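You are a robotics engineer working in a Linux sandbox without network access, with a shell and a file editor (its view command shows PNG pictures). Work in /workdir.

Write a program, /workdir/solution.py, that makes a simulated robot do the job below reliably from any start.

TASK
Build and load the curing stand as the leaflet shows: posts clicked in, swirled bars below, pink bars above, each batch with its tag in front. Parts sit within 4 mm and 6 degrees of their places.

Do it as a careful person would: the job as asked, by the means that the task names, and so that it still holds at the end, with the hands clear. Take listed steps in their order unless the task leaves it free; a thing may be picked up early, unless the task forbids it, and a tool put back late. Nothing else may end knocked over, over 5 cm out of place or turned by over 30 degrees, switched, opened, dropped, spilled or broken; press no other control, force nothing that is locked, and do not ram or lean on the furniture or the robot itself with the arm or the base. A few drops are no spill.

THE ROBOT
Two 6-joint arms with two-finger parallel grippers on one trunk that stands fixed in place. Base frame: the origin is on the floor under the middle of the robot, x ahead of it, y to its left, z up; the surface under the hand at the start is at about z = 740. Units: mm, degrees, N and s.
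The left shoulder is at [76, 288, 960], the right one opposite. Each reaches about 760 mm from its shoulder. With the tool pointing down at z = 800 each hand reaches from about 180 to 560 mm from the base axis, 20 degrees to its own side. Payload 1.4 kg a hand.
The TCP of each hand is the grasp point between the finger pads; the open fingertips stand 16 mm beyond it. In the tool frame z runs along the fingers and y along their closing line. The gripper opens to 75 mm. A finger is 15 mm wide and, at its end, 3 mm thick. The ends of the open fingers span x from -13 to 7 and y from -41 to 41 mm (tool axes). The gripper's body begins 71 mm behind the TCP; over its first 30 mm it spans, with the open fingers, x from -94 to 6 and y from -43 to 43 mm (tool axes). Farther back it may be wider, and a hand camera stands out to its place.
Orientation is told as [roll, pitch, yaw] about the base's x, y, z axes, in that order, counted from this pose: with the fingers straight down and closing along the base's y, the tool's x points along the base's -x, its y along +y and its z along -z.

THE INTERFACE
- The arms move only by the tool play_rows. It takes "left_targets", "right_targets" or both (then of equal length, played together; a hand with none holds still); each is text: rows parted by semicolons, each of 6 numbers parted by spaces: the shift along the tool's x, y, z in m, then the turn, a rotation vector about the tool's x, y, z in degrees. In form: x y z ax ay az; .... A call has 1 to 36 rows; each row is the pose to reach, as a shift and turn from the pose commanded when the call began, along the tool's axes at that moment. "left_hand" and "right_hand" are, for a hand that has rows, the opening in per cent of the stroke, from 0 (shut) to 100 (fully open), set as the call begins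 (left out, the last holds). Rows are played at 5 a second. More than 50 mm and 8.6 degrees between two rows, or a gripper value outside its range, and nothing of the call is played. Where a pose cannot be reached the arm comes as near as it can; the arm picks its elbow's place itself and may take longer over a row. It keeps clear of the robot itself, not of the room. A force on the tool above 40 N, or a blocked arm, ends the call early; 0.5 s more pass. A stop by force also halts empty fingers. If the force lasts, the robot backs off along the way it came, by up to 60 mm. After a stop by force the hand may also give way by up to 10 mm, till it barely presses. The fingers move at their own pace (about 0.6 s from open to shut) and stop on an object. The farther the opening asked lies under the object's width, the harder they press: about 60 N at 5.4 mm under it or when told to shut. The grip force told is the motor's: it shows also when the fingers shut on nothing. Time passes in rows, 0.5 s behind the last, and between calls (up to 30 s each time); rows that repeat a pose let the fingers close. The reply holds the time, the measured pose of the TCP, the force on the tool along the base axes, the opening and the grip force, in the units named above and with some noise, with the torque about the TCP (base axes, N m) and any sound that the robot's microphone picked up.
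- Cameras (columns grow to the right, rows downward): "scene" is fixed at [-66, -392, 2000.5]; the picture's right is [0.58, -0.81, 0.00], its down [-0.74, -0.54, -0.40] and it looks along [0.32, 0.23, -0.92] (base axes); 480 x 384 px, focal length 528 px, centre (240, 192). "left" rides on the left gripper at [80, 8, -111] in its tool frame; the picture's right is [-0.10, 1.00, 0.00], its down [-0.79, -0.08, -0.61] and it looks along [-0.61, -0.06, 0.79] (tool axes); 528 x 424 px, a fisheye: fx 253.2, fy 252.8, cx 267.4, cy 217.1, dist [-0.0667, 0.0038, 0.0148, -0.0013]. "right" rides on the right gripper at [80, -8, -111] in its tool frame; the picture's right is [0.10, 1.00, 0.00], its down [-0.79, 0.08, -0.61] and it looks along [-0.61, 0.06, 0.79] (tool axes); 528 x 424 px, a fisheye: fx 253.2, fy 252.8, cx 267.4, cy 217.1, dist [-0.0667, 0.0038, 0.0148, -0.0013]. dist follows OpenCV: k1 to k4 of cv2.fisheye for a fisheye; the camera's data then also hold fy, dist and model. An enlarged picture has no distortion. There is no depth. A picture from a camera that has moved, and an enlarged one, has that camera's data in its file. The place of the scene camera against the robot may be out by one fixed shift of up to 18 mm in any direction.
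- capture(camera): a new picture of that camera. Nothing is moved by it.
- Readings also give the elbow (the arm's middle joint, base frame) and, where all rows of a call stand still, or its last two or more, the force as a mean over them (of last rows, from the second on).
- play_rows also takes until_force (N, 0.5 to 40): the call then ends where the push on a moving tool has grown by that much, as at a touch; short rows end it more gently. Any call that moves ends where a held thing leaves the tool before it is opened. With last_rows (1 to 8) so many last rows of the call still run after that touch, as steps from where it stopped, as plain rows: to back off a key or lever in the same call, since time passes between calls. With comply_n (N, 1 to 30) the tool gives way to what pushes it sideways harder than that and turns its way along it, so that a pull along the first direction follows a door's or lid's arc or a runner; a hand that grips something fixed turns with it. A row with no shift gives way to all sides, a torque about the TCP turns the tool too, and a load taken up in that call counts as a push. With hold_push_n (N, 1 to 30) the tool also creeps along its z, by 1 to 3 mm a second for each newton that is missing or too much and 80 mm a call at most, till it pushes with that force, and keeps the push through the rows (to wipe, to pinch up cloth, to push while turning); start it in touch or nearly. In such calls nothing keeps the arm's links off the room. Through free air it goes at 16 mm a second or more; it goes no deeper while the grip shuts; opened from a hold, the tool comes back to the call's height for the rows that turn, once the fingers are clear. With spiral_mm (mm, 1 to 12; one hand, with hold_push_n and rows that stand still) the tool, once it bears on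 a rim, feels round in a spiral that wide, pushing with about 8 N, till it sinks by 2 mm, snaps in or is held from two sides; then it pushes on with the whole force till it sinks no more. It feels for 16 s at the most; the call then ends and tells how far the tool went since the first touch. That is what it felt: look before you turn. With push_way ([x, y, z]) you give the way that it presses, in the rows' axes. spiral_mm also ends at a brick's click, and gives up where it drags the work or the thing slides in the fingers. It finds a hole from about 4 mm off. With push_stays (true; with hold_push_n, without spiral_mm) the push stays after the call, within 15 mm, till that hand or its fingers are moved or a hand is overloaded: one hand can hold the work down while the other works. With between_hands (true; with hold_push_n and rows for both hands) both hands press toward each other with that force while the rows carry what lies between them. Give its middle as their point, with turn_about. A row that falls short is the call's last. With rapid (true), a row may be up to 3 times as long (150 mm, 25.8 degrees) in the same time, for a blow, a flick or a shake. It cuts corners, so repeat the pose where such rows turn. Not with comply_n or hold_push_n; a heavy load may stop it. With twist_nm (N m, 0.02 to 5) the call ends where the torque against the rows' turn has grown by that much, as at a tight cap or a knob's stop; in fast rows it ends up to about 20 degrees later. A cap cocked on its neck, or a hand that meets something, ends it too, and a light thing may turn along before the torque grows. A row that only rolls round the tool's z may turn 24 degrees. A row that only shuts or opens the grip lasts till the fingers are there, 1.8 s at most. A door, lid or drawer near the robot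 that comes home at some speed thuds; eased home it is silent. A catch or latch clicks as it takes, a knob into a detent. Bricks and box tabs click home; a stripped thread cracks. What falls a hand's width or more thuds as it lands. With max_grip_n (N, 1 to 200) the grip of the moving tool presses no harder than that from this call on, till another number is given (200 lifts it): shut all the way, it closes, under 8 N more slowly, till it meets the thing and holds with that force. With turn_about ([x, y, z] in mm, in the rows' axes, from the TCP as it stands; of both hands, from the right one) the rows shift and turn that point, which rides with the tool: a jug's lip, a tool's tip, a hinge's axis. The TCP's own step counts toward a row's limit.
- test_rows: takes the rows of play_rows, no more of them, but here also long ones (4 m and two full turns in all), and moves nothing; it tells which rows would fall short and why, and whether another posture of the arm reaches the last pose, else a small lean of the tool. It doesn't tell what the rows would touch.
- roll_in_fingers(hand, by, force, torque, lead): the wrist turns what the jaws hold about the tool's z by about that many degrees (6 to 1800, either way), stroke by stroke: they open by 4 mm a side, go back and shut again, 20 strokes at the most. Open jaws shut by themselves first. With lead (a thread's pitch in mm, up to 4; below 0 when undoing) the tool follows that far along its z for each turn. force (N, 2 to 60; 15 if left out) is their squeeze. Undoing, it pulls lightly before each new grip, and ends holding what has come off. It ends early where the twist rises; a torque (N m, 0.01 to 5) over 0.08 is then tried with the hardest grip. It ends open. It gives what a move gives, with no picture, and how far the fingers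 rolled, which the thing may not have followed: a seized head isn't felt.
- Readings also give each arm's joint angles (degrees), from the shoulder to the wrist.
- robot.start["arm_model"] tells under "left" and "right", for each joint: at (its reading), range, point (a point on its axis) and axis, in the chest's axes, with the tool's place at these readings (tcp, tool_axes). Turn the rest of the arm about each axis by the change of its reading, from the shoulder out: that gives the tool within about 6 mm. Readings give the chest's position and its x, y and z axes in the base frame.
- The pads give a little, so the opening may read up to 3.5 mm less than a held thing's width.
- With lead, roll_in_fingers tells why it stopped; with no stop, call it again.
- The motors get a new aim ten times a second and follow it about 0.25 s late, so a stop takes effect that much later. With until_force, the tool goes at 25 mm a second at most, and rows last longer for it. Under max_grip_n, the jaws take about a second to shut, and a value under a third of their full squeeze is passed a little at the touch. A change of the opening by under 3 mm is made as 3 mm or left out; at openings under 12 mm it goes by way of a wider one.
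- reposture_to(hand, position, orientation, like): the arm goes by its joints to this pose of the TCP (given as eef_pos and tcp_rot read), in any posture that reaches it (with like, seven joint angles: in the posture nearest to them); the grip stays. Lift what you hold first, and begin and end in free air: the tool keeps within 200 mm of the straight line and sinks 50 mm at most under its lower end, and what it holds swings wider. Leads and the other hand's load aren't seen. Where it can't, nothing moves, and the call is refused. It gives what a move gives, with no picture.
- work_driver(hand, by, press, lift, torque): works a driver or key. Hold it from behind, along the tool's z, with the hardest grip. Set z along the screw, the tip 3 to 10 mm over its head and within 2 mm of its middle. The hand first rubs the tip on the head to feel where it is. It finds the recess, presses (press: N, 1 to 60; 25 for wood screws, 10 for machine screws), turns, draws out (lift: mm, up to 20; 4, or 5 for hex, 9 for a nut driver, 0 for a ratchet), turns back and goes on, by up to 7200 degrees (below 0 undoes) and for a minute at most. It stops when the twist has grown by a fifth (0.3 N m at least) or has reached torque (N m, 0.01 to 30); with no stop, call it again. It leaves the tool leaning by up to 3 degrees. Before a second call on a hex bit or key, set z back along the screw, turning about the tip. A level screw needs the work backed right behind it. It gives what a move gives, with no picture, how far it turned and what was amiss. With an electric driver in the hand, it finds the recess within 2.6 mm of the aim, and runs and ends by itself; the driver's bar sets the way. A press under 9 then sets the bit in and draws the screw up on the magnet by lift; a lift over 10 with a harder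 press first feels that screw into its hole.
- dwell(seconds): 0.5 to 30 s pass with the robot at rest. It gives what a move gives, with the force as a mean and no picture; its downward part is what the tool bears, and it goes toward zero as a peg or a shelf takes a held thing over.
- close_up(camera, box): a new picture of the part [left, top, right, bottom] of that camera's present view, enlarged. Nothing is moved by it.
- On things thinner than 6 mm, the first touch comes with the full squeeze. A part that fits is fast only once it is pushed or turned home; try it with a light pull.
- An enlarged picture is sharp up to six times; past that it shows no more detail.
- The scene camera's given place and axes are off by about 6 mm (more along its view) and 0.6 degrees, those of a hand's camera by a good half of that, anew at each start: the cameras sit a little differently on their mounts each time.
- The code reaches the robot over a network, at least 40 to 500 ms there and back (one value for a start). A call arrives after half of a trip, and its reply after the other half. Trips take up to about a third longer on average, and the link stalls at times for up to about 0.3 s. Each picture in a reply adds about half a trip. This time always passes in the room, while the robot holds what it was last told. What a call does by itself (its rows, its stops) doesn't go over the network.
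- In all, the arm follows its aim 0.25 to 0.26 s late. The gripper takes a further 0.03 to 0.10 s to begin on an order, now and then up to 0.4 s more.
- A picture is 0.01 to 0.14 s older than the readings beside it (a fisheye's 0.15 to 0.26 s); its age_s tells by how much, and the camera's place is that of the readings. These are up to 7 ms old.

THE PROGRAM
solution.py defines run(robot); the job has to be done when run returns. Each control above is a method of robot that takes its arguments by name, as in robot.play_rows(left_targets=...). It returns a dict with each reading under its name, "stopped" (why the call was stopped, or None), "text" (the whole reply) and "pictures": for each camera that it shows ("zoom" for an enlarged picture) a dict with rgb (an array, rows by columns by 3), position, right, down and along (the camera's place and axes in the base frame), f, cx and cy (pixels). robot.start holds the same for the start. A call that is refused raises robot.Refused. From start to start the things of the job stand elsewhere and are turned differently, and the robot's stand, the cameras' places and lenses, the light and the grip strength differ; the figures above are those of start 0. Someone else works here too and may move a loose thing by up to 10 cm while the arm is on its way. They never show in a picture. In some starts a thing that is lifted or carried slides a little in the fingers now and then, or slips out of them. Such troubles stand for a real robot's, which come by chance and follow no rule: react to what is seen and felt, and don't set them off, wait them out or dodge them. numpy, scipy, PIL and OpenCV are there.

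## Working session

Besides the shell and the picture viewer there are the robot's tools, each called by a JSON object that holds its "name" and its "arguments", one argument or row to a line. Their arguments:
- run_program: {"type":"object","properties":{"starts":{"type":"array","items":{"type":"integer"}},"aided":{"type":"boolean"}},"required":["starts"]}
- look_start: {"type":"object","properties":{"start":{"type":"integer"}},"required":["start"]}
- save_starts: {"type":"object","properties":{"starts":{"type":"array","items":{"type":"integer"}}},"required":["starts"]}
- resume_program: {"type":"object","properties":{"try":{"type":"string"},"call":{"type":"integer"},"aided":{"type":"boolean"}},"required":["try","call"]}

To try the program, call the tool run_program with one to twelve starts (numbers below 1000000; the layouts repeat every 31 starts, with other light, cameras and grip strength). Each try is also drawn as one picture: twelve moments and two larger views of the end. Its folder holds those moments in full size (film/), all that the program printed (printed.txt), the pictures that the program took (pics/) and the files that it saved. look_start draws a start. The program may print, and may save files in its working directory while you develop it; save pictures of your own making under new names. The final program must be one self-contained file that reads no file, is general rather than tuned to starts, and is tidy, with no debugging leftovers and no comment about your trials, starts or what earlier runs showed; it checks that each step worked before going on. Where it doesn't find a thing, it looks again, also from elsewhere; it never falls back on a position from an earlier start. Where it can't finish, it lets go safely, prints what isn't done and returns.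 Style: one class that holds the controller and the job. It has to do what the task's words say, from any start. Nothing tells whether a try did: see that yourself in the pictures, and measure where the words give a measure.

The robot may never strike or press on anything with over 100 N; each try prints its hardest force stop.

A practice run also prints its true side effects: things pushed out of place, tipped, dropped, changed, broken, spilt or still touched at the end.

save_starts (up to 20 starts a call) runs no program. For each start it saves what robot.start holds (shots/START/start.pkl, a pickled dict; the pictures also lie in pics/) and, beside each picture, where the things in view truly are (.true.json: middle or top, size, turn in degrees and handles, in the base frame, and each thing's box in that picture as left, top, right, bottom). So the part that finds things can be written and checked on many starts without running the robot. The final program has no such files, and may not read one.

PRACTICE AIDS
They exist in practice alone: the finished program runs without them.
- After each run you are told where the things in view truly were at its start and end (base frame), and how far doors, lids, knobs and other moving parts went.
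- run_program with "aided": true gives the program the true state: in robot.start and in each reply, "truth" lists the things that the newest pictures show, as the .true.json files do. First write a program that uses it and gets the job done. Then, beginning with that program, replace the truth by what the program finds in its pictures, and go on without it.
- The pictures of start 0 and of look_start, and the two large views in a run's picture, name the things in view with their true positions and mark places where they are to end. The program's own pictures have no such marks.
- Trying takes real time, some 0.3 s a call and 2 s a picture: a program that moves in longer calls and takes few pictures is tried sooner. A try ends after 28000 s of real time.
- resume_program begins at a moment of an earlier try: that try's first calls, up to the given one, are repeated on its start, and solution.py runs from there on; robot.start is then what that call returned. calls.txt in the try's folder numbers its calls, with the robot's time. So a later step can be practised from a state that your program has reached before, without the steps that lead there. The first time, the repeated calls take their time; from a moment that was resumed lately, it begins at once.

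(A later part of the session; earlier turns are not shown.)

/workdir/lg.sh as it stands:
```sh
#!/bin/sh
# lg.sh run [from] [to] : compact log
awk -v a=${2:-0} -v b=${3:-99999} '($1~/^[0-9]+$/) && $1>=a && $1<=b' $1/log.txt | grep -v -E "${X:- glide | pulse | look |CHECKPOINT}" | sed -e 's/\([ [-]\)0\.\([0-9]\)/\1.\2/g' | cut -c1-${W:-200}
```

{"name": "run_program", "arguments": {
  "starts": [93,94,95,96,97,98,99,100,101,102]
}}

```text
start 93: the program ran to its end; ended at 1237 s after 744 calls; force stops 0; side effects: none; picture: runs/039_start93/film.png
truly, at the start (base frame, mm): bottom slatted shelf middle [408.0, -118.0, 748.0], turned -92.0 degrees; green-ended shelf middle [243.0, -127.0, 748.0], turned -93.0 degrees; swirled soap bar middle [209.0, 144.0, 770.0], turned -111.0 degrees; swirled soap bar middle [273.0, 133.0, 770.0], turned -90.0 degrees; swirled soap bar middle [337.0, 144.0, 770.0], turned -81.0 degrees; swirled soap bar middle [403.0, 133.0, 770.0], turned -92.0 degrees; swirled soap bar middle [458.0, 150.0, 770.0], turned -94.0 degrees; swirled soap bar middle [528.0, 144.0, 770.0], turned -86.0 degrees; batch tag middle [538.0, 32.0, 764.0], turned -94.0 degrees; rose clay soap bar middle [210.0, -376.0, 770.0], turned -106.0 degrees; rose clay soap bar middle [267.0, -377.0, 770.0], turned -90.0 degrees; rose clay soap bar middle [330.0, -396.0, 770.0], turned -94.0 degrees; rose clay soap bar middle [389.0, -393.0, 770.0], turned -95.0 degrees; rose clay soap bar middle [450.0, -371.0, 770.0], turned -70.0 degrees; rose clay soap bar middle [523.0, -404.0, 770.0], turned -102.0 degrees; batch tag middle [520.0, -238.0, 764.0], turned -94.0 degrees
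truly, at the end (base frame, mm): bottom slatted shelf middle [408.0, -118.0, 748.0], turned -92.0 degrees; green-ended shelf middle [408.0, -118.0, 851.0], turned -92.0 degrees; swirled soap bar middle [417.0, -94.0, 778.0], turned -2.0 degrees; swirled soap bar middle [411.0, -238.0, 778.0], turned 178.0 degrees; swirled soap bar middle [411.0, -191.0, 778.0], turned 178.0 degrees; swirled soap bar middle [414.0, -143.0, 778.0], turned 178.0 degrees; swirled soap bar middle [418.0, -47.0, 778.0], turned -2.0 degrees; swirled soap bar middle [419.0, 3.0, 778.0], turned -2.0 degrees; batch tag middle [351.0, -116.0, 763.0], turned -92.0 degrees; rose clay soap bar middle [419.0, -45.0, 880.0], turned -2.0 degrees; rose clay soap bar middle [420.0, 2.0, 880.0], turned -2.0 degrees; rose clay soap bar middle [416.0, -95.0, 880.0], turned -2.0 degrees; rose clay soap bar middle [415.0, -143.0, 880.0], turned 178.0 degrees; rose clay soap bar middle [414.0, -190.0, 880.0], turned -2.0 degrees; rose clay soap bar middle [412.0, -238.0, 880.0], turned 178.0 degrees; batch tag middle [351.0, -116.0, 865.0], turned -92.0 degrees
The stand is built and loaded.

start 94: the program ran to its end; ended at 1374 s after 681 calls; force stops 0; side effects: none; picture: runs/039_start94/film.png
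truly, at the start (base frame, mm): bottom slatted shelf middle [462.0, 35.0, 748.0], turned -91.0 degrees; green-ended shelf middle [298.0, 43.0, 748.0], turned -89.0 degrees; swirled soap bar middle [253.0, 281.0, 770.0], turned -87.0 degrees; swirled soap bar middle [304.0, 302.0, 770.0], turned -85.0 degrees; swirled soap bar middle [357.0, 305.0, 770.0], turned -94.0 degrees; swirled soap bar middle [441.0, 302.0, 770.0], turned -87.0 degrees; swirled soap bar middle [513.0, 286.0, 770.0], turned -93.0 degrees; swirled soap bar middle [576.0, 265.0, 770.0], turned -69.0 degrees; batch tag middle [580.0, 167.0, 764.0], turned -89.0 degrees; rose clay soap bar middle [253.0, -215.0, 770.0], turned -79.0 degrees; rose clay soap bar middle [320.0, -257.0, 770.0], turned -110.0 degrees; rose clay soap bar middle [379.0, -215.0, 770.0], turned -92.0 degrees; rose clay soap bar middle [435.0, -237.0, 770.0], turned -80.0 degrees; rose clay soap bar middle [511.0, -218.0, 770.0], turned -85.0 degrees; rose clay soap bar middle [585.0, -241.0, 770.0], turned -98.0 degrees; batch tag middle [585.0, -103.0, 764.0], turned -89.0 degrees
truly, at the end (base frame, mm): bottom slatted shelf middle [462.0, 36.0, 748.0], turned -91.0 degrees; green-ended shelf middle [462.0, 37.0, 851.0], turned -91.0 degrees; swirled soap bar middle [468.0, -85.0, 778.0], turned -2.0 degrees; swirled soap bar middle [469.0, -36.0, 778.0], turned -1.0 degrees; swirled soap bar middle [470.0, 13.0, 778.0], turned -1.0 degrees; swirled soap bar middle [472.0, 59.0, 778.0], turned -1.0 degrees; swirled soap bar middle [471.0, 108.0, 778.0], turned -1.0 degrees; swirled soap bar middle [474.0, 155.0, 778.0], turned -1.0 degrees; batch tag middle [406.0, 38.0, 763.0], turned -90.0 degrees; rose clay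 soap bar middle [474.0, 157.0, 880.0], turned -1.0 degrees; rose clay soap bar middle [473.0, 109.0, 880.0], turned 0.0 degrees; rose clay soap bar middle [472.0, 62.0, 880.0], turned 179.0 degrees; rose clay soap bar middle [470.0, 13.0, 880.0], turned 179.0 degrees; rose clay soap bar middle [470.0, -36.0, 880.0], turned 179.0 degrees; rose clay soap bar middle [469.0, -82.0, 880.0], turned 179.0 degrees; batch tag middle [406.0, 37.0, 865.0], turned -91.0 degrees
The stand is built and loaded.

start 95: the program ran to its end; ended at 658 s after 261 calls; force stops 0; side effects: none; picture: runs/039_start95/film.png
truly, at the start (base frame, mm): bottom slatted shelf middle [415.0, -20.0, 748.0], turned -90.0 degrees; green-ended shelf middle [267.0, -7.0, 748.0], turned -90.0 degrees; swirled soap bar middle [199.0, 224.0, 770.0], turned -78.0 degrees; swirled soap bar middle [279.0, 245.0, 770.0], turned -85.0 degrees; swirled soap bar middle [339.0, 235.0, 770.0], turned -92.0 degrees; swirled soap bar middle [395.0, 262.0, 770.0], turned -81.0 degrees; swirled soap bar middle [450.0, 240.0, 770.0], turned -95.0 degrees; swirled soap bar middle [562.0, 241.0, 770.0], turned -77.0 degrees; batch tag middle [525.0, 100.0, 764.0], turned -87.0 degrees; rose clay soap bar middle [200.0, -275.0, 770.0], turned -95.0 degrees; rose clay soap bar middle [278.0, -254.0, 770.0], turned -85.0 degrees; rose clay soap bar middle [338.0, -300.0, 770.0], turned -92.0 degrees; rose clay soap bar middle [397.0, -304.0, 770.0], turned -86.0 degrees; rose clay soap bar middle [450.0, -297.0, 770.0], turned -86.0 degrees; rose clay soap bar middle [519.0, -272.0, 770.0], turned -93.0 degrees; batch tag middle [537.0, -170.0, 764.0], turned -87.0 degrees
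truly, at the end (base frame, mm): bottom slatted shelf middle [414.0, -20.0, 748.0], turned -90.0 degrees; green-ended shelf middle [267.0, -7.0, 748.0], turned -90.0 degrees; swirled soap bar middle [191.0, 224.0, 770.0], turned -80.0 degrees; swirled soap bar middle [424.0, -140.0, 778.0], turned -180.0 degrees; swirled soap bar middle [423.0, -91.0, 778.0], turned 0.0 degrees; swirled soap bar middle [423.0, -43.0, 778.0], turned 0.0 degrees; swirled soap bar middle [423.0, 5.0, 778.0], turned 0.0 degrees; swirled soap bar middle [424.0, 52.0, 778.0], turned 0.0 degrees; batch tag middle [525.0, 100.0, 764.0], turned -87.0 degrees; rose clay soap bar middle [200.0, -275.0, 770.0], turned -95.0 degrees; rose clay soap bar middle [278.0, -254.0, 770.0], turned -85.0 degrees; rose clay soap bar middle [338.0, -300.0, 770.0], turned -92.0 degrees; rose clay soap bar middle [397.0, -304.0, 770.0], turned -86.0 degrees; rose clay soap bar middle [450.0, -297.0, 770.0], turned -86.0 degrees; rose clay soap bar middle [519.0, -272.0, 770.0], turned -93.0 degrees; batch tag middle [537.0, -170.0, 764.0], turned -87.0 degrees
Stopped because no arm reaches. Not in place: swirled bar (1), swirl tag (1), post (4), green shelf (1), pink bar (6), rose tag (1).

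start 96: the program ran to its end; ended at 1266 s after 697 calls; force stops 0; side effects: none; picture: runs/039_start96/film.png
truly, at the start (base frame, mm): bottom slatted shelf middle [472.0, -28.0, 748.0], turned -88.0 degrees; green-ended shelf middle [302.0, -31.0, 748.0], turned -93.0 degrees; swirled soap bar middle [266.0, 224.0, 770.0], turned -100.0 degrees; swirled soap bar middle [328.0, 269.0, 770.0], turned -96.0 degrees; swirled soap bar middle [382.0, 224.0, 770.0], turned -97.0 degrees; swirled soap bar middle [438.0, 210.0, 770.0], turned -95.0 degrees; swirled soap bar middle [510.0, 244.0, 770.0], turned -95.0 degrees; swirled soap bar middle [581.0, 239.0, 770.0], turned -73.0 degrees; batch tag middle [601.0, 110.0, 764.0], turned -90.0 degrees; rose clay soap bar middle [263.0, -299.0, 770.0], turned -95.0 degrees; rose clay soap bar middle [330.0, -301.0, 770.0], turned -87.0 degrees; rose clay soap bar middle [385.0, -318.0, 770.0], turned -91.0 degrees; rose clay soap bar middle [430.0, -266.0, 770.0], turned -89.0 degrees; rose clay soap bar middle [481.0, -301.0, 770.0], turned -94.0 degrees; rose clay soap bar middle [553.0, -279.0, 770.0], turned -106.0 degrees; batch tag middle [603.0, -160.0, 764.0], turned -90.0 degrees
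truly, at the end (base frame, mm): bottom slatted shelf middle [472.0, -28.0, 748.0], turned -88.0 degrees; green-ended shelf middle [472.0, -27.0, 851.0], turned -88.0 degrees; swirled soap bar middle [483.0, -146.0, 778.0], turned -177.0 degrees; swirled soap bar middle [481.0, -51.0, 778.0], turned -178.0 degrees; swirled soap bar middle [484.0, -100.0, 778.0], turned -178.0 degrees; swirled soap bar middle [478.0, -2.0, 778.0], turned -178.0 degrees; swirled soap bar middle [476.0, 45.0, 778.0], turned -178.0 degrees; swirled soap bar middle [477.0, 92.0, 778.0], turned 2.0 degrees; batch tag middle [415.0, -31.0, 763.0], turned -88.0 degrees; rose clay soap bar middle [478.0, 93.0, 880.0], turned 2.0 degrees; rose clay soap bar middle [478.0, 45.0, 880.0], turned 2.0 degrees; rose clay soap bar middle [480.0, -3.0, 880.0], turned 2.0 degrees; rose clay soap bar middle [483.0, -50.0, 880.0], turned -178.0 degrees; rose clay soap bar middle [483.0, -100.0, 880.0], turned -178.0 degrees; rose clay soap bar middle [486.0, -147.0, 880.0], turned -178.0 degrees; batch tag middle [415.0, -30.0, 865.0], turned -88.0 degrees
The stand is built and loaded.

start 97: the program ran to its end; ended at 1202 s after 644 calls; force stops 0; side effects: none; picture: runs/039_start97/film.png
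truly, at the start (base frame, mm): bottom slatted shelf middle [417.0, 76.0, 748.0], turned -94.0 degrees; green-ended shelf middle [245.0, 84.0, 748.0], turned -89.0 degrees; swirled soap bar middle [201.0, 346.0, 770.0], turned -86.0 degrees; swirled soap bar middle [253.0, 367.0, 770.0], turned -88.0 degrees; swirled soap bar middle [340.0, 316.0, 770.0], turned -94.0 degrees; swirled soap bar middle [392.0, 358.0, 770.0], turned -83.0 degrees; swirled soap bar middle [459.0, 361.0, 770.0], turned -98.0 degrees; swirled soap bar middle [519.0, 352.0, 770.0], turned -85.0 degrees; batch tag middle [544.0, 212.0, 764.0], turned -93.0 degrees; rose clay soap bar middle [213.0, -150.0, 770.0], turned -86.0 degrees; rose clay soap bar middle [273.0, -226.0, 770.0], turned -84.0 degrees; rose clay soap bar middle [325.0, -175.0, 770.0], turned -90.0 degrees; rose clay soap bar middle [389.0, -185.0, 770.0], turned -70.0 degrees; rose clay soap bar middle [455.0, -212.0, 770.0], turned -101.0 degrees; rose clay soap bar middle [545.0, -199.0, 770.0], turned -103.0 degrees; batch tag middle [532.0, -57.0, 764.0], turned -93.0 degrees
truly, at the end (base frame, mm): bottom slatted shelf middle [417.0, 75.0, 748.0], turned -94.0 degrees; green-ended shelf middle [418.0, 74.0, 851.0], turned -94.0 degrees; swirled soap bar middle [434.0, 195.0, 778.0], turned 176.0 degrees; swirled soap bar middle [416.0, -44.0, 778.0], turned -5.0 degrees; swirled soap bar middle [420.0, 5.0, 778.0], turned -4.0 degrees; swirled soap bar middle [425.0, 50.0, 778.0], turned -5.0 degrees; swirled soap bar middle [427.0, 99.0, 778.0], turned 176.0 degrees; swirled soap bar middle [430.0, 146.0, 778.0], turned -4.0 degrees; batch tag middle [361.0, 80.0, 763.0], turned -94.0 degrees; rose clay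 soap bar middle [434.0, 193.0, 880.0], turned -4.0 degrees; rose clay soap bar middle [431.0, 146.0, 880.0], turned -4.0 degrees; rose clay soap bar middle [430.0, 97.0, 880.0], turned -5.0 degrees; rose clay soap bar middle [426.0, 51.0, 880.0], turned 176.0 degrees; rose clay soap bar middle [421.0, 2.0, 880.0], turned 176.0 degrees; rose clay soap bar middle [417.0, -46.0, 880.0], turned 176.0 degrees; batch tag middle [361.0, 78.0, 865.0], turned -94.0 degrees
The stand is built and loaded.

start 98: the program ran to its end; ended at 1130 s after 722 calls; force stops 0; side effects: none; picture: runs/039_start98/film.png
truly, at the start (base frame, mm): bottom slatted shelf middle [415.0, -75.0, 748.0], turned -88.0 degrees; green-ended shelf middle [241.0, -55.0, 748.0], turned -90.0 degrees; swirled soap bar middle [206.0, 214.0, 770.0], turned -107.0 degrees; swirled soap bar middle [270.0, 175.0, 770.0], turned -88.0 degrees; swirled soap bar middle [327.0, 211.0, 770.0], turned -77.0 degrees; swirled soap bar middle [390.0, 211.0, 770.0], turned -93.0 degrees; swirled soap bar middle [458.0, 203.0, 770.0], turned -84.0 degrees; swirled soap bar middle [540.0, 148.0, 770.0], turned -85.0 degrees; batch tag middle [531.0, 52.0, 764.0], turned -89.0 degrees; rose clay soap bar middle [206.0, -312.0, 770.0], turned -98.0 degrees; rose clay soap bar middle [257.0, -355.0, 770.0], turned -91.0 degrees; rose clay soap bar middle [323.0, -336.0, 770.0], turned -80.0 degrees; rose clay soap bar middle [404.0, -325.0, 770.0], turned -94.0 degrees; rose clay soap bar middle [461.0, -348.0, 770.0], turned -85.0 degrees; rose clay soap bar middle [594.0, -321.0, 770.0], turned -102.0 degrees; batch tag middle [534.0, -218.0, 764.0], turned -89.0 degrees
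truly, at the end (base frame, mm): bottom slatted shelf middle [415.0, -75.0, 748.0], turned -88.0 degrees; green-ended shelf middle [414.0, -75.0, 851.0], turned -88.0 degrees; swirled soap bar middle [423.0, -97.0, 778.0], turned 3.0 degrees; swirled soap bar middle [429.0, -194.0, 778.0], turned -178.0 degrees; swirled soap bar middle [425.0, -147.0, 778.0], turned -178.0 degrees; swirled soap bar middle [422.0, -49.0, 778.0], turned 2.0 degrees; swirled soap bar middle [420.0, -2.0, 778.0], turned 2.0 degrees; swirled soap bar middle [420.0, 46.0, 778.0], turned 2.0 degrees; batch tag middle [358.0, -76.0, 763.0], turned -88.0 degrees; rose clay soap bar middle [419.0, -3.0, 880.0], turned 3.0 degrees; rose clay soap bar middle [417.0, 46.0, 880.0], turned 3.0 degrees; rose clay soap bar middle [422.0, -50.0, 880.0], turned 3.0 degrees; rose clay soap bar middle [424.0, -99.0, 880.0], turned 3.0 degrees; rose clay soap bar middle [425.0, -147.0, 880.0], turned -177.0 degrees; rose clay soap bar middle [428.0, -194.0, 880.0], turned 2.0 degrees; batch tag middle [358.0, -77.0, 865.0], turned -88.0 degrees
The stand is built and loaded.

start 99: the program ran to its end; ended at 1645 s after 770 calls; force stops 0; side effects: none; picture: runs/039_start99/film.png
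truly, at the start (base frame, mm): bottom slatted shelf middle [444.0, 89.0, 748.0], turned -86.0 degrees; green-ended shelf middle [252.0, 69.0, 748.0], turned -95.0 degrees; swirled soap bar middle [214.0, 338.0, 770.0], turned -87.0 degrees; swirled soap bar middle [275.0, 323.0, 770.0], turned -74.0 degrees; swirled soap bar middle [334.0, 328.0, 770.0], turned -85.0 degrees; swirled soap bar middle [392.0, 320.0, 770.0], turned -89.0 degrees; swirled soap bar middle [457.0, 353.0, 770.0], turned -102.0 degrees; swirled soap bar middle [566.0, 310.0, 770.0], turned -98.0 degrees; batch tag middle [562.0, 179.0, 764.0], turned -89.0 degrees; rose clay soap bar middle [193.0, -220.0, 770.0], turned -76.0 degrees; rose clay soap bar middle [258.0, -175.0, 770.0], turned -93.0 degrees; rose clay soap bar middle [336.0, -174.0, 770.0], turned -85.0 degrees; rose clay soap bar middle [393.0, -205.0, 770.0], turned -91.0 degrees; rose clay soap bar middle [453.0, -186.0, 770.0], turned -107.0 degrees; rose clay soap bar middle [525.0, -188.0, 770.0], turned -87.0 degrees; batch tag middle [568.0, -91.0, 764.0], turned -89.0 degrees
truly, at the end (base frame, mm): bottom slatted shelf middle [443.0, 89.0, 748.0], turned -87.0 degrees; green-ended shelf middle [443.0, 88.0, 851.0], turned -86.0 degrees; swirled soap bar middle [458.0, -31.0, 778.0], turned -177.0 degrees; swirled soap bar middle [457.0, 17.0, 778.0], turned 3.0 degrees; swirled soap bar middle [455.0, 65.0, 778.0], turned 3.0 degrees; swirled soap bar middle [452.0, 112.0, 778.0], turned 3.0 degrees; swirled soap bar middle [446.0, 162.0, 778.0], turned -177.0 degrees; swirled soap bar middle [446.0, 209.0, 778.0], turned -177.0 degrees; batch tag middle [385.0, 85.0, 763.0], turned -87.0 degrees; rose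 clay soap bar middle [458.0, -29.0, 880.0], turned -176.0 degrees; rose clay soap bar middle [444.0, 209.0, 880.0], turned 4.0 degrees; rose clay soap bar middle [446.0, 161.0, 880.0], turned 3.0 degrees; rose clay soap bar middle [450.0, 112.0, 880.0], turned -176.0 degrees; rose clay soap bar middle [454.0, 65.0, 880.0], turned -176.0 degrees; rose clay soap bar middle [455.0, 18.0, 880.0], turned -176.0 degrees; batch tag middle [385.0, 84.0, 865.0], turned -87.0 degrees
The stand is built and loaded.

start 100: the program ran to its end; ended at 1082 s after 648 calls; force stops 0; side effects: none; picture: runs/039_start100/film.png
truly, at the start (base frame, mm): bottom slatted shelf middle [413.0, -81.0, 748.0], turned -94.0 degrees; green-ended shelf middle [240.0, -80.0, 748.0], turned -88.0 degrees; swirled soap bar middle [211.0, 163.0, 770.0], turned -90.0 degrees; swirled soap bar middle [262.0, 151.0, 770.0], turned -94.0 degrees; swirled soap bar middle [343.0, 186.0, 770.0], turned -91.0 degrees; swirled soap bar middle [391.0, 204.0, 770.0], turned -94.0 degrees; swirled soap bar middle [446.0, 172.0, 770.0], turned -79.0 degrees; swirled soap bar middle [526.0, 193.0, 770.0], turned -77.0 degrees; batch tag middle [547.0, 79.0, 764.0], turned -94.0 degrees; rose clay soap bar middle [209.0, -362.0, 770.0], turned -104.0 degrees; rose clay soap bar middle [267.0, -352.0, 770.0], turned -95.0 degrees; rose clay soap bar middle [314.0, -323.0, 770.0], turned -90.0 degrees; rose clay soap bar middle [370.0, -334.0, 770.0], turned -88.0 degrees; rose clay soap bar middle [447.0, -346.0, 770.0], turned -92.0 degrees; rose clay soap bar middle [519.0, -315.0, 770.0], turned -112.0 degrees; batch tag middle [529.0, -190.0, 764.0], turned -94.0 degrees
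truly, at the end (base frame, mm): bottom slatted shelf middle [412.0, -81.0, 748.0], turned -93.0 degrees; green-ended shelf middle [412.0, -81.0, 851.0], turned -93.0 degrees; swirled soap bar middle [415.0, -154.0, 778.0], turned 176.0 degrees; swirled soap bar middle [413.0, -201.0, 778.0], turned 177.0 degrees; swirled soap bar middle [419.0, -106.0, 778.0], turned -2.0 degrees; swirled soap bar middle [423.0, -58.0, 778.0], turned -4.0 degrees; swirled soap bar middle [425.0, -10.0, 778.0], turned -4.0 degrees; swirled soap bar middle [428.0, 39.0, 778.0], turned -3.0 degrees; batch tag middle [355.0, -78.0, 763.0], turned -93.0 degrees; rose clay soap bar middle [420.0, -56.0, 880.0], turned -3.0 degrees; rose clay soap bar middle [425.0, -10.0, 880.0], turned 177.0 degrees; rose clay soap bar middle [429.0, 40.0, 880.0], turned -3.0 degrees; rose clay soap bar middle [420.0, -106.0, 880.0], turned -3.0 degrees; rose clay soap bar middle [417.0, -153.0, 880.0], turned 177.0 degrees; rose clay soap bar middle [414.0, -201.0, 880.0], turned 177.0 degrees; batch tag middle [354.0, -77.0, 865.0], turned -93.0 degrees
The stand is built and loaded.

start 101: the program ran to its end; ended at 1177 s after 668 calls; force stops 0; side effects: none; picture: runs/039_start101/film.png
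truly, at the start (base frame, mm): bottom slatted shelf middle [422.0, 80.0, 748.0], turned -91.0 degrees; green-ended shelf middle [240.0, 82.0, 748.0], turned -91.0 degrees; swirled soap bar middle [210.0, 319.0, 770.0], turned -78.0 degrees; swirled soap bar middle [266.0, 348.0, 770.0], turned -87.0 degrees; swirled soap bar middle [322.0, 323.0, 770.0], turned -83.0 degrees; swirled soap bar middle [401.0, 369.0, 770.0], turned -88.0 degrees; swirled soap bar middle [450.0, 326.0, 770.0], turned -86.0 degrees; swirled soap bar middle [525.0, 343.0, 770.0], turned -100.0 degrees; batch tag middle [558.0, 203.0, 764.0], turned -96.0 degrees; rose clay soap bar middle [207.0, -153.0, 770.0], turned -101.0 degrees; rose clay soap bar middle [263.0, -180.0, 770.0], turned -90.0 degrees; rose clay soap bar middle [327.0, -212.0, 770.0], turned -100.0 degrees; rose clay soap bar middle [396.0, -187.0, 770.0], turned -91.0 degrees; rose clay soap bar middle [457.0, -193.0, 770.0], turned -86.0 degrees; rose clay soap bar middle [529.0, -164.0, 770.0], turned -56.0 degrees; batch tag middle [530.0, -65.0, 764.0], turned -96.0 degrees
truly, at the end (base frame, mm): bottom slatted shelf middle [421.0, 80.0, 748.0], turned -92.0 degrees; green-ended shelf middle [421.0, 80.0, 851.0], turned -92.0 degrees; swirled soap bar middle [429.0, 9.0, 778.0], turned 179.0 degrees; swirled soap bar middle [428.0, -40.0, 778.0], turned -2.0 degrees; swirled soap bar middle [430.0, 56.0, 778.0], turned -2.0 degrees; swirled soap bar middle [430.0, 105.0, 778.0], turned -2.0 degrees; swirled soap bar middle [431.0, 153.0, 778.0], turned -2.0 degrees; swirled soap bar middle [432.0, 199.0, 778.0], turned 178.0 degrees; batch tag middle [364.0, 83.0, 763.0], turned -92.0 degrees; rose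 clay soap bar middle [432.0, 151.0, 880.0], turned -2.0 degrees; rose clay soap bar middle [432.0, 200.0, 880.0], turned -1.0 degrees; rose clay soap bar middle [429.0, 104.0, 880.0], turned 179.0 degrees; rose clay soap bar middle [430.0, 56.0, 880.0], turned 178.0 degrees; rose clay soap bar middle [429.0, 9.0, 880.0], turned 178.0 degrees; rose clay soap bar middle [424.0, -41.0, 880.0], turned -1.0 degrees; batch tag middle [363.0, 81.0, 865.0], turned -92.0 degrees
The stand is built and loaded.

start 102: the program ran to its end; ended at 1243 s after 804 calls; force stops 0; side effects: none; picture: runs/039_start102/film.png
truly, at the start (base frame, mm): bottom slatted shelf middle [470.0, -122.0, 748.0], turned -89.0 degrees; green-ended shelf middle [285.0, -132.0, 748.0], turned -89.0 degrees; swirled soap bar middle [267.0, 124.0, 770.0], turned -101.0 degrees; swirled soap bar middle [330.0, 137.0, 770.0], turned -82.0 degrees; swirled soap bar middle [380.0, 111.0, 770.0], turned -92.0 degrees; swirled soap bar middle [434.0, 165.0, 770.0], turned -90.0 degrees; swirled soap bar middle [492.0, 130.0, 770.0], turned -103.0 degrees; swirled soap bar middle [590.0, 153.0, 770.0], turned -91.0 degrees; batch tag middle [607.0, 32.0, 764.0], turned -96.0 degrees; rose clay soap bar middle [246.0, -363.0, 770.0], turned -98.0 degrees; rose clay soap bar middle [323.0, -402.0, 770.0], turned -77.0 degrees; rose clay soap bar middle [386.0, -363.0, 770.0], turned -96.0 degrees; rose clay soap bar middle [451.0, -382.0, 770.0], turned -92.0 degrees; rose clay soap bar middle [511.0, -398.0, 770.0], turned -89.0 degrees; rose clay soap bar middle [626.0, -367.0, 770.0], turned -107.0 degrees; batch tag middle [578.0, -237.0, 764.0], turned -96.0 degrees
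truly, at the end (base frame, mm): bottom slatted shelf middle [468.0, -121.0, 748.0], turned -89.0 degrees; green-ended shelf middle [469.0, -121.0, 851.0], turned -89.0 degrees; swirled soap bar middle [477.0, -242.0, 778.0], turned -179.0 degrees; swirled soap bar middle [476.0, -194.0, 778.0], turned -179.0 degrees; swirled soap bar middle [476.0, -147.0, 778.0], turned -179.0 degrees; swirled soap bar middle [476.0, -99.0, 778.0], turned -179.0 degrees; swirled soap bar middle [475.0, -50.0, 778.0], turned -179.0 degrees; swirled soap bar middle [474.0, -1.0, 778.0], turned 1.0 degrees; batch tag middle [411.0, -123.0, 763.0], turned -89.0 degrees; rose clay soap bar middle [474.0, 1.0, 880.0], turned 2.0 degrees; rose clay soap bar middle [477.0, -47.0, 880.0], turned 1.0 degrees; rose clay soap bar middle [477.0, -96.0, 880.0], turned 1.0 degrees; rose clay soap bar middle [478.0, -144.0, 880.0], turned 2.0 degrees; rose clay soap bar middle [480.0, -194.0, 880.0], turned -179.0 degrees; rose clay soap bar middle [482.0, -240.0, 880.0], turned -178.0 degrees; batch tag middle [412.0, -121.0, 865.0], turned -89.0 degrees
The stand is built and loaded.
```

```bash
cd /workdir && K='swirt|roset' python3 st.py runs/039_start* | cut -c1-260
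```

```text
runs/039_start100
 198 swirt19L t20 t83 L9 p36 | in -0.3,0.0,-2 -0.0,0.9,-5 | dn 0 | res -1,-1,1 0.91 
 267 roset20R t25 t52 L4 p9 | in  | dn  | res -1,-0,-0 1.00 
 604 roset20L t20 t64 L7 p16 | in 0.5,0.4,-3 | dn 0 | res -1,1,1 0.83 
runs/039_start101
 204 swirt19L t20 t51 L5 p16 | in -0.8,0.7,-6 | dn 0 | res 1,1,1 1.00 
 241 roset20R t25 t48 L4 p8 | in  | dn  | res 0,-1,1 1.00 
 510 pinkb15L t20 t38 L4 p3 | in  | dn  | res  STOP stopped in row 8 (left hand): the held TROUBLE the pink bar slipped out
 632 roset20R t20 t61 L5 p11 | in 0.3,-0.2,-8 | dn -0 | res -2,-1,-0 0.95 
runs/039_start102
 184 swirt19L t40 t149 L21 p65 | in 0.1,0.6,-2 0.6,-0.6,2 -0.6,0.8,-2 1.4,-0.7,2 -1.1,0.7,-4 | dn 2 -1 | res -0,-0,0 0.99 
 321 roset20R t25 t62 L4 p10 | in  | dn  | res 0,-0,1 0.99 
 755 roset20R t20 t67 L6 p17 | in -0.2,-0.1,-1 -0.5,0.1,-1 0.7,0.2,-8 | dn 1 | res 0,1,0 0.88 
runs/039_start93
 191 swirt19L t25 t6 L1 p0 | in  | dn  | res  
 193 swirt19L t20 t4 L1 p0 | in  | dn  | res  
 195 swirt19R t20 t186 L15 p94 | in 2.0,1.4,3 2.2,1.1,1 0.0,-0.6,-6 | dn -1 | res 0,-0,0 0.98 
 339 roset20R t25 t57 L4 p14 | in  | dn  | res -1,0,0 0.92 
 712 roset20R t20 t52 L4 p11 | in -0.2,-0.3,-22 | dn -1 | res 1,0,0 0.90 
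runs/039_start94
 188 swirt19L t20 t69 L5 p21 | in -0.3,0.7,-3 | dn -1 | res 0,1,0 1.00 
 230 roset20R t25 t57 L4 p7 | in  | dn  | res -0,1,1 0.99 
 639 roset20R t20 t80 L6 p16 | in -0.2,-0.4,-4 | dn 0 | res 1,-1,0 0.93 
runs/039_start95
 164 swirb11L t0 t42 L4 p2 | in  | dn  | res  TROUBLE the fingers missed the swirled bar
 183 swirb11L t0 t39 L4 p1 | in  | dn  | res  TROUBLE the fingers missed the swirled bar
 202 swirb11L t0 t40 L4 p2 | in  | dn  | res  TROUBLE the fingers missed the swirled bar
 221 swirb11L t-10 t41 L4 p2 | in  | dn  | res  TROUBLE the fingers missed the swirled bar
 240 swirb11L t-10 t45 L4 p2 | in  | dn  | res  TROUBLE the fingers missed the swirled bar
 255 swirb11L t-10 t62 L1 p0 | in  | dn  | res  TROUBLE no arm reaches
runs/039_start96
 215 swirt19L t25 t59 L6 p17 | in 0.3,0.2,-4 | dn -0 | res -1,-0,-0 0.90 
 255 roset20R t20 t61 L4 p13 | in  | dn  | res -0,0,-0 0.95 
 450 grees1R t20 t49 L2 p15 | in  | dn  | res  SHORT SHORT SHORT SHORT SHORT SHORT SHORT SHORT TROUBLE the fingers do not pass the green shelf
 661 roset20R t20 t64 L5 p11 | in 0.6,-0.4,-7 | dn 0 | res 0,-1,0 0.71 
runs/039_start97
 181 swirt19L t20 t54 L5 p16 | in -0.0,0.3,-4 | dn -0 | res -0,1,1 1.00 
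 218 roset20R t30 t50 L4 p7 | in  | dn  | res -0,0,-0 0.92 
 402 grees1L t0 t17 L3 p0 | in  | dn  | res  TROUBLE the green shelf is not where it was
 593 roset20R t20 t86 L5 p27 | in -0.0,-0.3,-5 | dn 0 | res 1,-1,0 0.84 
runs/039_start98
 205 swirt19L t20 t64 L7 p26 | in -0.5,-0.1,-2 -0.5,0.9,-4 | dn 1 | res -1,1,1 0.92 
 260 roset20R t25 t48 L4 p7 | in  | dn  | res -0,1,2 0.98 
 649 roset20L t20 t92 L10 p35 | in -0.5,0.1,-1 -0.4,0.5,-4 | dn 1 | res 0,1,0 0.74 
runs/039_start99
 53 swirb8L t10 t44 L5 p1 | in  | dn  | res  STOP stopped in row 6 (left hand): the held TROUBLE the swirled bar slipped out
 209 swirt19L t20 t66 L5 p18 | in -0.3,0.6,-7 | dn -0 | res -2,0,0 0.98 
 248 roset20R t25 t57 L4 p8 | in  | dn  | res 0,-1,0 0.99 
 661 pinkb17R t35 t80 L5 p0 | in  | dn  | res  TROUBLE no arm reaches TROUBLE no arm reaches TROUBLE no arm reaches TROUBLE no arm reaches
 705 roset20R t20 t117 L8 p31 | in -0.7,0.2,-1 -0.2,0.2,-4 | dn 1 | res -1,-1,1 0.92 
```

```bash
cd /workdir && K=. python3 st.py runs/039_start95 | cut -c1-260; sh lg.sh runs/039_start95 0 300 | grep -v -E ' (miss|grip|trim|close|in|down|seen) ' | cut -c1-190 | head -90
```

```text
runs/039_start95
 23 swirb7R t35 t48 L6 p9 | in -1.6,-0.8,-5 | dn -1 | res 3,-1,1 0.95 
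 51 swirb8L t28 t48 L6 p7 | in -1.3,0.9,-7 | dn 1 | res -1,1,-0 0.90 
 79 swirb12L t20 t46 L6 p10 | in -0.6,0.1,-4 | dn 1 | res -1,0,-1 0.91 
 108 swirb9L t10 t40 L6 p5 | in -1.2,1.3,-5 | dn 1 | res -0,0,-0 0.93 
 133 swirb10L t10 t46 L6 p13 | in -2.3,1.4,-7 | dn 1 | res 1,-0,0 0.97 
 164 swirb11L t0 t42 L4 p2 | in  | dn  | res  TROUBLE the fingers missed the swirled bar
 179 swirb11L t0 t24 L1 p0 | in  | dn  | res  
 183 swirb11L t0 t39 L4 p1 | in  | dn  | res  TROUBLE the fingers missed the swirled bar
 198 swirb11L t-10 t24 L1 p0 | in  | dn  | res  
 202 swirb11L t0 t40 L4 p2 | in  | dn  | res  TROUBLE the fingers missed the swirled bar
 217 swirb11L t0 t26 L1 p0 | in  | dn  | res  
 221 swirb11L t-10 t41 L4 p2 | in  | dn  | res  TROUBLE the fingers missed the swirled bar
 236 swirb11L t-10 t27 L1 p0 | in  | dn  | res  
 240 swirb11L t-10 t45 L4 p2 | in  | dn  | res  TROUBLE the fingers missed the swirled bar
 255 swirb11L t-10 t62 L1 p0 | in  | dn  | res  TROUBLE no arm reaches
12 29 bar swirled bar .92 [385.3 256.8] -80.95
12 29 bar swirled bar .91 [190.1 218.1] -79.01
12 29 bar swirled bar .91 [552.5 237.4] -76.30
12 29 bar swirled bar .90 [440.5 235.6] -94.25
12 29 bar swirled bar .84 [329.6 229.9] -92.37
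12 29 bar swirled bar .83 [269.7 239.1] -85.03
23 60 bar pink bar .97 [382.9 -309.1] -86.15
23 60 bar pink bar .93 [264.5 -258.9] -85.88
23 60 bar pink bar .93 [324.0 -304.4] -91.97
23 60 bar pink bar .93 [185.6 -278.7] 84.21
23 60 bar pink bar .89 [436.5 -302.4] -87.07
23 60 bar pink bar .82 [506.3 -278.4] 85.97
23 60 plan swirled bar 7 right turn 180 0 tilt 35.00 lean 0 at [.00 .00 13.0] open 44 spare 8
26 74 follow swirled bar 7 [.56 1.90 -.39 -.12 .10 .02] .93
26 74 follow swirled bar 8 [.72 1.88 -1.25 -.04 .28 .17] .94
26 74 follow swirled bar 11 [-1.20 2.17 -.31 .04 .14 .89] .88
28 77 at grasp [.39 .34 -.34 -.24 .01 .28]
29 80 closed 27.60 29.00
31 80 foot -1.58 -4.18
51 108 result swirled bar [2.64 -.75 1.02 .51 -2.94 -.24] .95
51 108 plan swirled bar 8 left turn 0 0 tilt 28.00 lean 0 at [.00 .00 13.0] open 44 spare 8
55 123 follow swirled bar 8 [-.29 -3.0 .35 -.16 -.01 -.61] .88
55 123 follow swirled bar 12 [1.57 -1.96 -.64 -.21 -.07 -.47] .89
57 126 at grasp [-.99 -.66 -1.81 -.21 -.25 .08]
58 129 closed 27.60 28.90
60 129 foot 1.80 -1.08
79 156 result swirled bar [-.52 .67 -.09 -.08 -.18 .14] .90
79 156 plan swirled bar 12 left turn 0 0 tilt 20.00 lean 0 at [.00 .00 13.0] open 44 spare 8
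81 165 follow swirled bar 12 [-.65 .18 -.30 -.11 -.01 .29] .92
81 165 follow swirled bar 9 [.97 -.70 -.44 -.01 -.05 .14] .90
85 171 at grasp [.92 -.20 -1.31 .66 .34 -.39]
86 173 closed 27.60 29.60
88 173 foot 2.97 -.88
108 202 result swirled bar [-1.47 .36 -.56 .31 .40 -.01] .91
108 202 plan swirled bar 9 left turn 0 0 tilt 10.00 lean 0 at [.00 .00 13.0] open 44 spare 8
111 212 follow swirled bar 9 [-.37 -.38 -.30 .02 -.02 -.47] .97
113 215 at grasp [-.10 -.37 1.50 .46 .80 .58]
114 218 closed 27.60 29.10
116 218 foot 1.13 .88
133 242 result swirled bar [-.23 .45 -.18 .58 -.40 -.23] .93
133 242 plan swirled bar 10 left turn 0 0 tilt 10.00 lean 0 at [.00 .00 13.0] open 44 spare 8
135 249 follow swirled bar 10 [.75 -1.06 -.18 -.07 -.04 -.49] .97
140 256 at grasp [.77 -.10 .16 .44 -.25 -.01]
141 259 closed 27.60 29.30
143 259 foot 1.21 2.18
164 288 result swirled bar [.55 -.38 .19 .17 -.20 .13] .97
164 288 plan swirled bar 11 left turn 0 0 tilt .00 lean -14 at [20.0 .00 22.0] open 41 spare 2
166 302 follow swirled bar 11 [1.33 -1.20 .32 -.19 .11 -.52] .94
169 306 at grasp [.53 .09 1.24 .03 -.03 .13]
170 308 closed 30.20 28.50
172 311 TROUBLE the fingers missed the swirled bar
179 330 refound swirled bar .85 [-1.69 -.18 .94 .28 1.52 .20]
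179 330 plan swirled bar 11 left turn 0 0 tilt .00 lean -14 at [20.0 .00 22.0] open 44 spare 4
183 354 follow swirled bar 11 [1.02 .39 .30 -.15 -.43 -.23] .94
183 354 plan swirled bar 11 left turn 0 0 tilt .00 lean -14 at [20.0 .00 22.0] open 41 spare 2
186 365 follow swirled bar 11 [-.20 .04 .03 -.15 -.20 .01] .94
188 369 at grasp [.49 -.95 .94 -.20 .64 .24]
189 371 closed 30.70 25.90
191 374 TROUBLE the fingers missed the swirled bar
198 393 refound swirled bar .82 [-2.26 -.39 -.58 .43 .99 -.06]
198 393 plan swirled bar 11 left turn 0 0 tilt -10.00 lean -14 at [20.0 .00 22.0] open 44 spare 4
202 417 follow swirled bar 11 [.61 -.39 .15 .02 -.38 -.12] .92
202 417 plan swirled bar 11 left turn 0 0 tilt .00 lean -17 at [20.0 .00 22.0] open 44 spare 2
204 428 follow swirled bar 11 [.32 .54 -.03 -.16 -.32 -.25] .91
207 433 at grasp [.48 -.18 -.21 .97 -.10 -.37]
208 435 closed 30.70 27.00
210 438 TROUBLE the fingers missed the swirled bar
217 457 refound swirled bar .82 [-1.66 -.42 -.06 -.10 .31 .40]
217 457 plan swirled bar 11 left turn 0 0 tilt .00 lean -14 at [20.0 .00 22.0] open 41 spare 2
221 483 follow swirled bar 11 [1.01 .48 .27 -.15 -.41 -.22] .97
221 483 plan swirled bar 11 left turn 0 0 tilt -10.00 lean -17 at [20.0 .00 22.0] open 44 spare 2
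223 494 follow swirled bar 11 [-.29 -.12 -.02 .03 -.14 -.12] .98
226 499 at grasp [-.02 .44 .54 -.21 -.18 .33]
227 501 closed 31.90 26.30
229 505 TROUBLE the fingers missed the swirled bar
236 524 refound swirled bar .82 [-2.56 -.13 -.91 -.01 .04 -.59]
236 524 plan swirled bar 11 left turn 0 0 tilt -10.00 lean -17 at [20.0 .00 22.0] open 44 spare 2
240 551 follow swirled bar 11 [.47 -.30 .07 .02 -.18 -.12] .92
240 551 plan swirled bar 11 left turn 0 0 tilt -10.00 lean -17 at [20.0 .00 22.0] open 44 spare .50
242 567 follow swirled bar 11 [-.12 .04 .14 .02 -.06 -.14] .93
245 572 at grasp [-.36 -.67 1.49 -.06 .76 .25]
246 574 closed 30.70 28.20
248 577 TROUBLE the fingers missed the swirled bar
255 596 refound swirled bar .79 [-2.13 .21 .01 .04 .16 -.58]
255 596 plan swirled bar 11 left turn 0 0 tilt -10.00 lean -17 at [20.0 .00 22.0] open 44 spare .50
259 631 follow swirled bar 11 [.46 -.28 -.01 -.01 -.13 -.12] .93
259 631 TROUBLE no arm reaches
259 631 GIVEUP no arm reaches
```

```bash
cd /workdir && sh lg.sh runs/039_start99 655 706 | grep -v -E ' (miss|grip|trim|close|in|down|seen) ' | cut -c1-190 | head -40; echo; sh lg.sh runs/039_start96 446 490 | cut -c1-230 | head -40; echo;  X=' glide | pulse |CHECKPOINT' sh lg.sh runs/039_start97 400 415 | cut -c1-190 | head -30
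```

```text
661 1371 result pink bar [-1.30 .47 .18 -.27 -.25 .16] .72
661 1371 plan pink bar 17 right turn 180 0 tilt 35.00 lean 14 at [-20.0 .00 22.0] open 44 spare 2
664 1388 follow pink bar 17 [-1.18 3.2 1.25 .24 .04 -.56] .87
664 1388 TROUBLE no arm reaches
666 1404 TROUBLE no arm reaches
668 1421 TROUBLE no arm reaches
670 1436 TROUBLE no arm reaches
672 1451 plan pink bar 17 right turn 180 0 tilt 28.00 lean 17 at [-20.0 .00 22.0] open 44 spare .50
674 1468 follow pink bar 17 [.65 -1.24 .14 .28 .02 .04] .83
676 1473 BLOCKED [-4.3 .47 24.1 -.15 2.23 -1.27]
683 1485 at grasp [-.92 .38 .89 .18 -.19 -.07]
684 1488 closed 27.60 27.00
705 1528 result pink bar [-.86 1.02 .06 -.35 -.40 .09] .79
705 1528 plan rose tag 20 right turn 0 0 tilt 20.00 lean 0 at [.00 .00 13.0] open 66 spare 8

446 796 STOP None ['heard: snap'] 14.80
446 796 press 17 [-3.3 .08 -6.7 -.16 .20 .16] [2.20 -.70 15.7] True
450 802 plan green shelf 1 right turn 0 0 tilt 20.00 lean 0 at [.00 .00 14.0] open 32 spare 8
460 820 trim right 2.0y* 2.2x* 1.6y* 2.3x* 1.0x 1.0x 1.2x 1.4y .5x [-.71 .37 .14 -.01 .18 .26] st [.15 -.10 -.22 .25 -.01 -.03]
461 821 SHORT 6 ["an: row 2 (row 2: the arm would meet the robot's body; short by 6.0 mm and .0 degrees)"]
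462 822 SHORT 3 ["an: row 1 (row 1: the arm would meet the robot's body; short by 31.0 mm and 1.0 degrees)"]
463 823 SHORT 1 ["an: row 1 (row 1: the arm would meet the robot's body; short by 33.0 mm and 1.0 degrees)"]
463 823 BLOCKED [-1.51 -.46 22.5 -.10 .29 .23]
467 829 trim right 2.2z* 2.3z* 1.6y* .6y [-.32 .85 .14 .07 -.12 -.01] st [.15 -.00 -.06 .21 .08 -.03]
468 830 SHORT 6 ["an: row 2 (row 2: the arm would meet the robot's body; short by 9.0 mm and .0 degrees)"]
469 831 SHORT 3 ["an: row 1 (row 1: the arm would meet the robot's body; short by 31.0 mm and 1.0 degrees)"]
470 832 SHORT 1 ["an: row 1 (row 1: the arm would meet the robot's body; short by 35.0 mm and 1.0 degrees)"]
470 832 BLOCKED [-2.26 -.57 24.4 -.30 .09 .07]
475 839 trim right 1.7x* 2.8x* 1.4y 1.6x* .9x [-1.34 -.35 -1.66 -.08 .59 -.17] st [.20 .30 -.10 .15 -.00 -.03]
476 840 SHORT 5 ["an: row 2 (row 2: the arm would meet the robot's body; short by 13.0 mm and .0 degrees)"]
477 841 SHORT 2 ["an: row 1 (row 1: the arm would meet the robot's body; short by 34.0 mm and 1.0 degrees)"]
477 841 BLOCKED [-2.39 .05 24.0 -.17 .69 -.01]
478 843 TROUBLE the fingers do not pass the green shelf
481 851 plan green shelf 1 right turn 0 0 tilt 20.00 lean 0 at [.00 .00 14.0] open 32 spare 8
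486 863 trim right 1.2y 1.1x .4x [-.60 .30 .43 .14 .09 .08] st [.20 .30 -.10 .18 -.02 -.03]
488 866 trim right 1.6y .5z [-.20 .28 .98 -.33 .42 -.08] st [.20 .30 -.10 .12 -.02 -.03]
488 866 at grasp [-.18 .30 .98 -.33 .42 -.08]
489 868 closed 15.80 56.80

402 751 look left [372.3 -62.7 883.2] jump [.18 .04 -.11 .05 .08 -.03] b0.87 g1.00 r1.00
402 751 plan green shelf 1 left turn 0 0 tilt .00 lean 0 at [.00 .00 14.0] open 32 spare 8
404 759 look left [253.7 90.7 791.4] jump [.05 -.52 1.57 -.23 -.09 .07] b0.96
404 759 TROUBLE the green shelf is not where it was
407 768 look left [255.3 88.7 974.5] jump [1.22 .40 -.21 .04 -.16 .35] b0.94 r1.00
407 768 refind green shelf 1.00 [-7.7 78.3 -.07 .10 .21 -.19]
407 768 look left [255.4 88.7 974.7] jump [.13 .05 .18 -.00 .03 .01] b0.94 g1.00 r1.00
407 768 plan green shelf 1 left turn 0 0 tilt .00 lean 0 at [.00 .00 14.0] open 32 spare 8
410 778 look left [242.2 167.1 789.7] jump [-1.42 -.87 -.21 .02 -.13 -.42] b1.00 g0.99
410 778 trim left .8x [-1.19 -.43 -.23 .15 -.28 -.07] st [.03 .36 .25 -.26 -.00 -.04]
412 782 trim left 2.1x .7x [-.75 -.22 -.65 .46 -.77 -.47] st [.03 .36 .25 -.19 -.03 -.04]
412 782 at grasp [-.70 -.20 -.66 .48 -.76 -.48]
413 784 closed 15.90 54.90
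```

```bash
cd /workdir && cat > ln.py <<'E'
import glob,re,sys
for f in sorted(glob.glob('runs/03[3-9]*/log.txt')+glob.glob('runs/04*/log.txt')):
    cur=None
    for l in open(f):
        w=l.split()
        if len(w)<3: continue
        if w[2]=='plan' and 'bar' in l:
            i=w.index('lean'); cur=(w[i+1],w[i-1],l[l.index(' at ')+4:].strip())
        elif w[2]=='plan': cur=None
        if w[2]=='closed' and cur and abs(float(cur[0]))>=7 and (abs(float(cur[0]))>7 or float(w[3])>28.5): print(f[5:17],w[0],'lean',cur[0],'tilt',cur[1],cur[2],'closed',w[3])
E
python3 ln.py | head -60
```

```text
033_start35/ 52 lean 21 tilt 10.00 [-20.0 0.00 22.0] open 48 spare 4 closed 31.70
033_start35/ 78 lean 21 tilt 10.00 [0.00 0.00 22.0] open 48 spare 2 closed 32.40
033_start35/ 97 lean 21 tilt 0.00 [-20.0 0.00 22.0] open 44 spare 2 closed 31.70
033_start36/ 619 lean -14 tilt 20.00 [0.00 0.00 22.0] open 44 spare 4 closed 27.90
033_start39/ 33 lean 14 tilt 10.00 [0.00 0.00 13.0] open 44 spare 2.50 closed 27.80
033_start63/ 558 lean 14 tilt 35.00 [0.00 0.00 13.0] open 48 spare 8 closed 27.80
033_start65/ 658 lean 14 tilt 35.00 [0.00 0.00 13.0] open 48 spare 5 closed 27.60
034_start39/ 66 lean 14 tilt 20.00 [0.00 0.00 13.0] open 44 spare 8 closed 27.80
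034_start40/ 261 lean 14 tilt 20.00 [0.00 0.00 13.0] open 44 spare 8 closed 27.80
035_start33/ 201 lean -14 tilt -10.00 [20.0 0.00 22.0] open 44 spare 4 closed 27.80
035_start35/ 180 lean 14 tilt 20.00 [0.00 0.00 13.0] open 44 spare 2.50 closed 27.70
035_start39/ 56 lean 14 tilt 20.00 [0.00 0.00 13.0] open 44 spare 8 closed 27.80
036_start64/ 168 lean -14 tilt 0.00 [20.0 0.00 22.0] open 41 spare 2 closed 29.90
036_start66/ 179 lean 14 tilt 28.00 [0.00 0.00 13.0] open 44 spare 2.50 closed 27.90
036_start66/ 479 lean -14 tilt 10.00 [0.00 0.00 13.0] open 48 spare 8 closed 27.70
036_start68/ 658 lean 14 tilt 35.00 [-20.0 0.00 22.0] open 41 spare 0.50 closed 27.60
036_start70/ 66 lean 14 tilt 20.00 [0.00 0.00 13.0] open 44 spare 8 closed 27.80
036_start70/ 501 lean -14 tilt 28.00 [0.00 0.00 13.0] open 44 spare 8 closed 27.80
036_start70/ 524 lean 14 tilt 20.00 [0.00 0.00 13.0] open 44 spare 8 closed 27.80
039_start100 66 lean 14 tilt 10.00 [0.00 0.00 13.0] open 48 spare 8 closed 27.80
039_start101 58 lean 14 tilt 20.00 [0.00 0.00 13.0] open 44 spare 8 closed 27.90
039_start101 490 lean -14 tilt 28.00 [0.00 0.00 13.0] open 44 spare 8 closed 27.90
039_start101 517 lean 14 tilt 20.00 [0.00 0.00 13.0] open 44 spare 8 closed 27.90
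039_start102 740 lean -14 tilt 20.00 [0.00 0.00 13.0] open 44 spare 8 closed 27.70
039_start93/ 593 lean -14 tilt 20.00 [0.00 0.00 13.0] open 44 spare 8 closed 27.70
039_start94/ 520 lean 14 tilt 35.00 [0.00 0.00 13.0] open 48 spare 8 closed 27.80
039_start95/ 170 lean -14 tilt 0.00 [20.0 0.00 22.0] open 41 spare 2 closed 30.20
039_start95/ 189 lean -14 tilt 0.00 [20.0 0.00 22.0] open 41 spare 2 closed 30.70
039_start95/ 208 lean -17 tilt 0.00 [20.0 0.00 22.0] open 44 spare 2 closed 30.70
039_start95/ 227 lean -17 tilt -10.00 [20.0 0.00 22.0] open 44 spare 2 closed 31.90
039_start95/ 246 lean -17 tilt -10.00 [20.0 0.00 22.0] open 44 spare 0.50 closed 30.70
039_start96/ 531 lean 14 tilt 35.00 [0.00 0.00 13.0] open 48 spare 5 closed 27.70
039_start97/ 159 lean 14 tilt 10.00 [-20.0 0.00 22.0] open 44 spare 2 closed 27.60
039_start97/ 445 lean -14 tilt 10.00 [0.00 0.00 13.0] open 48 spare 8 closed 27.80
039_start98/ 534 lean -14 tilt 20.00 [0.00 0.00 13.0] open 44 spare 8 closed 27.80
039_start99/ 684 lean 17 tilt 28.00 [-20.0 0.00 22.0] open 44 spare 0.50 closed 27.60
```

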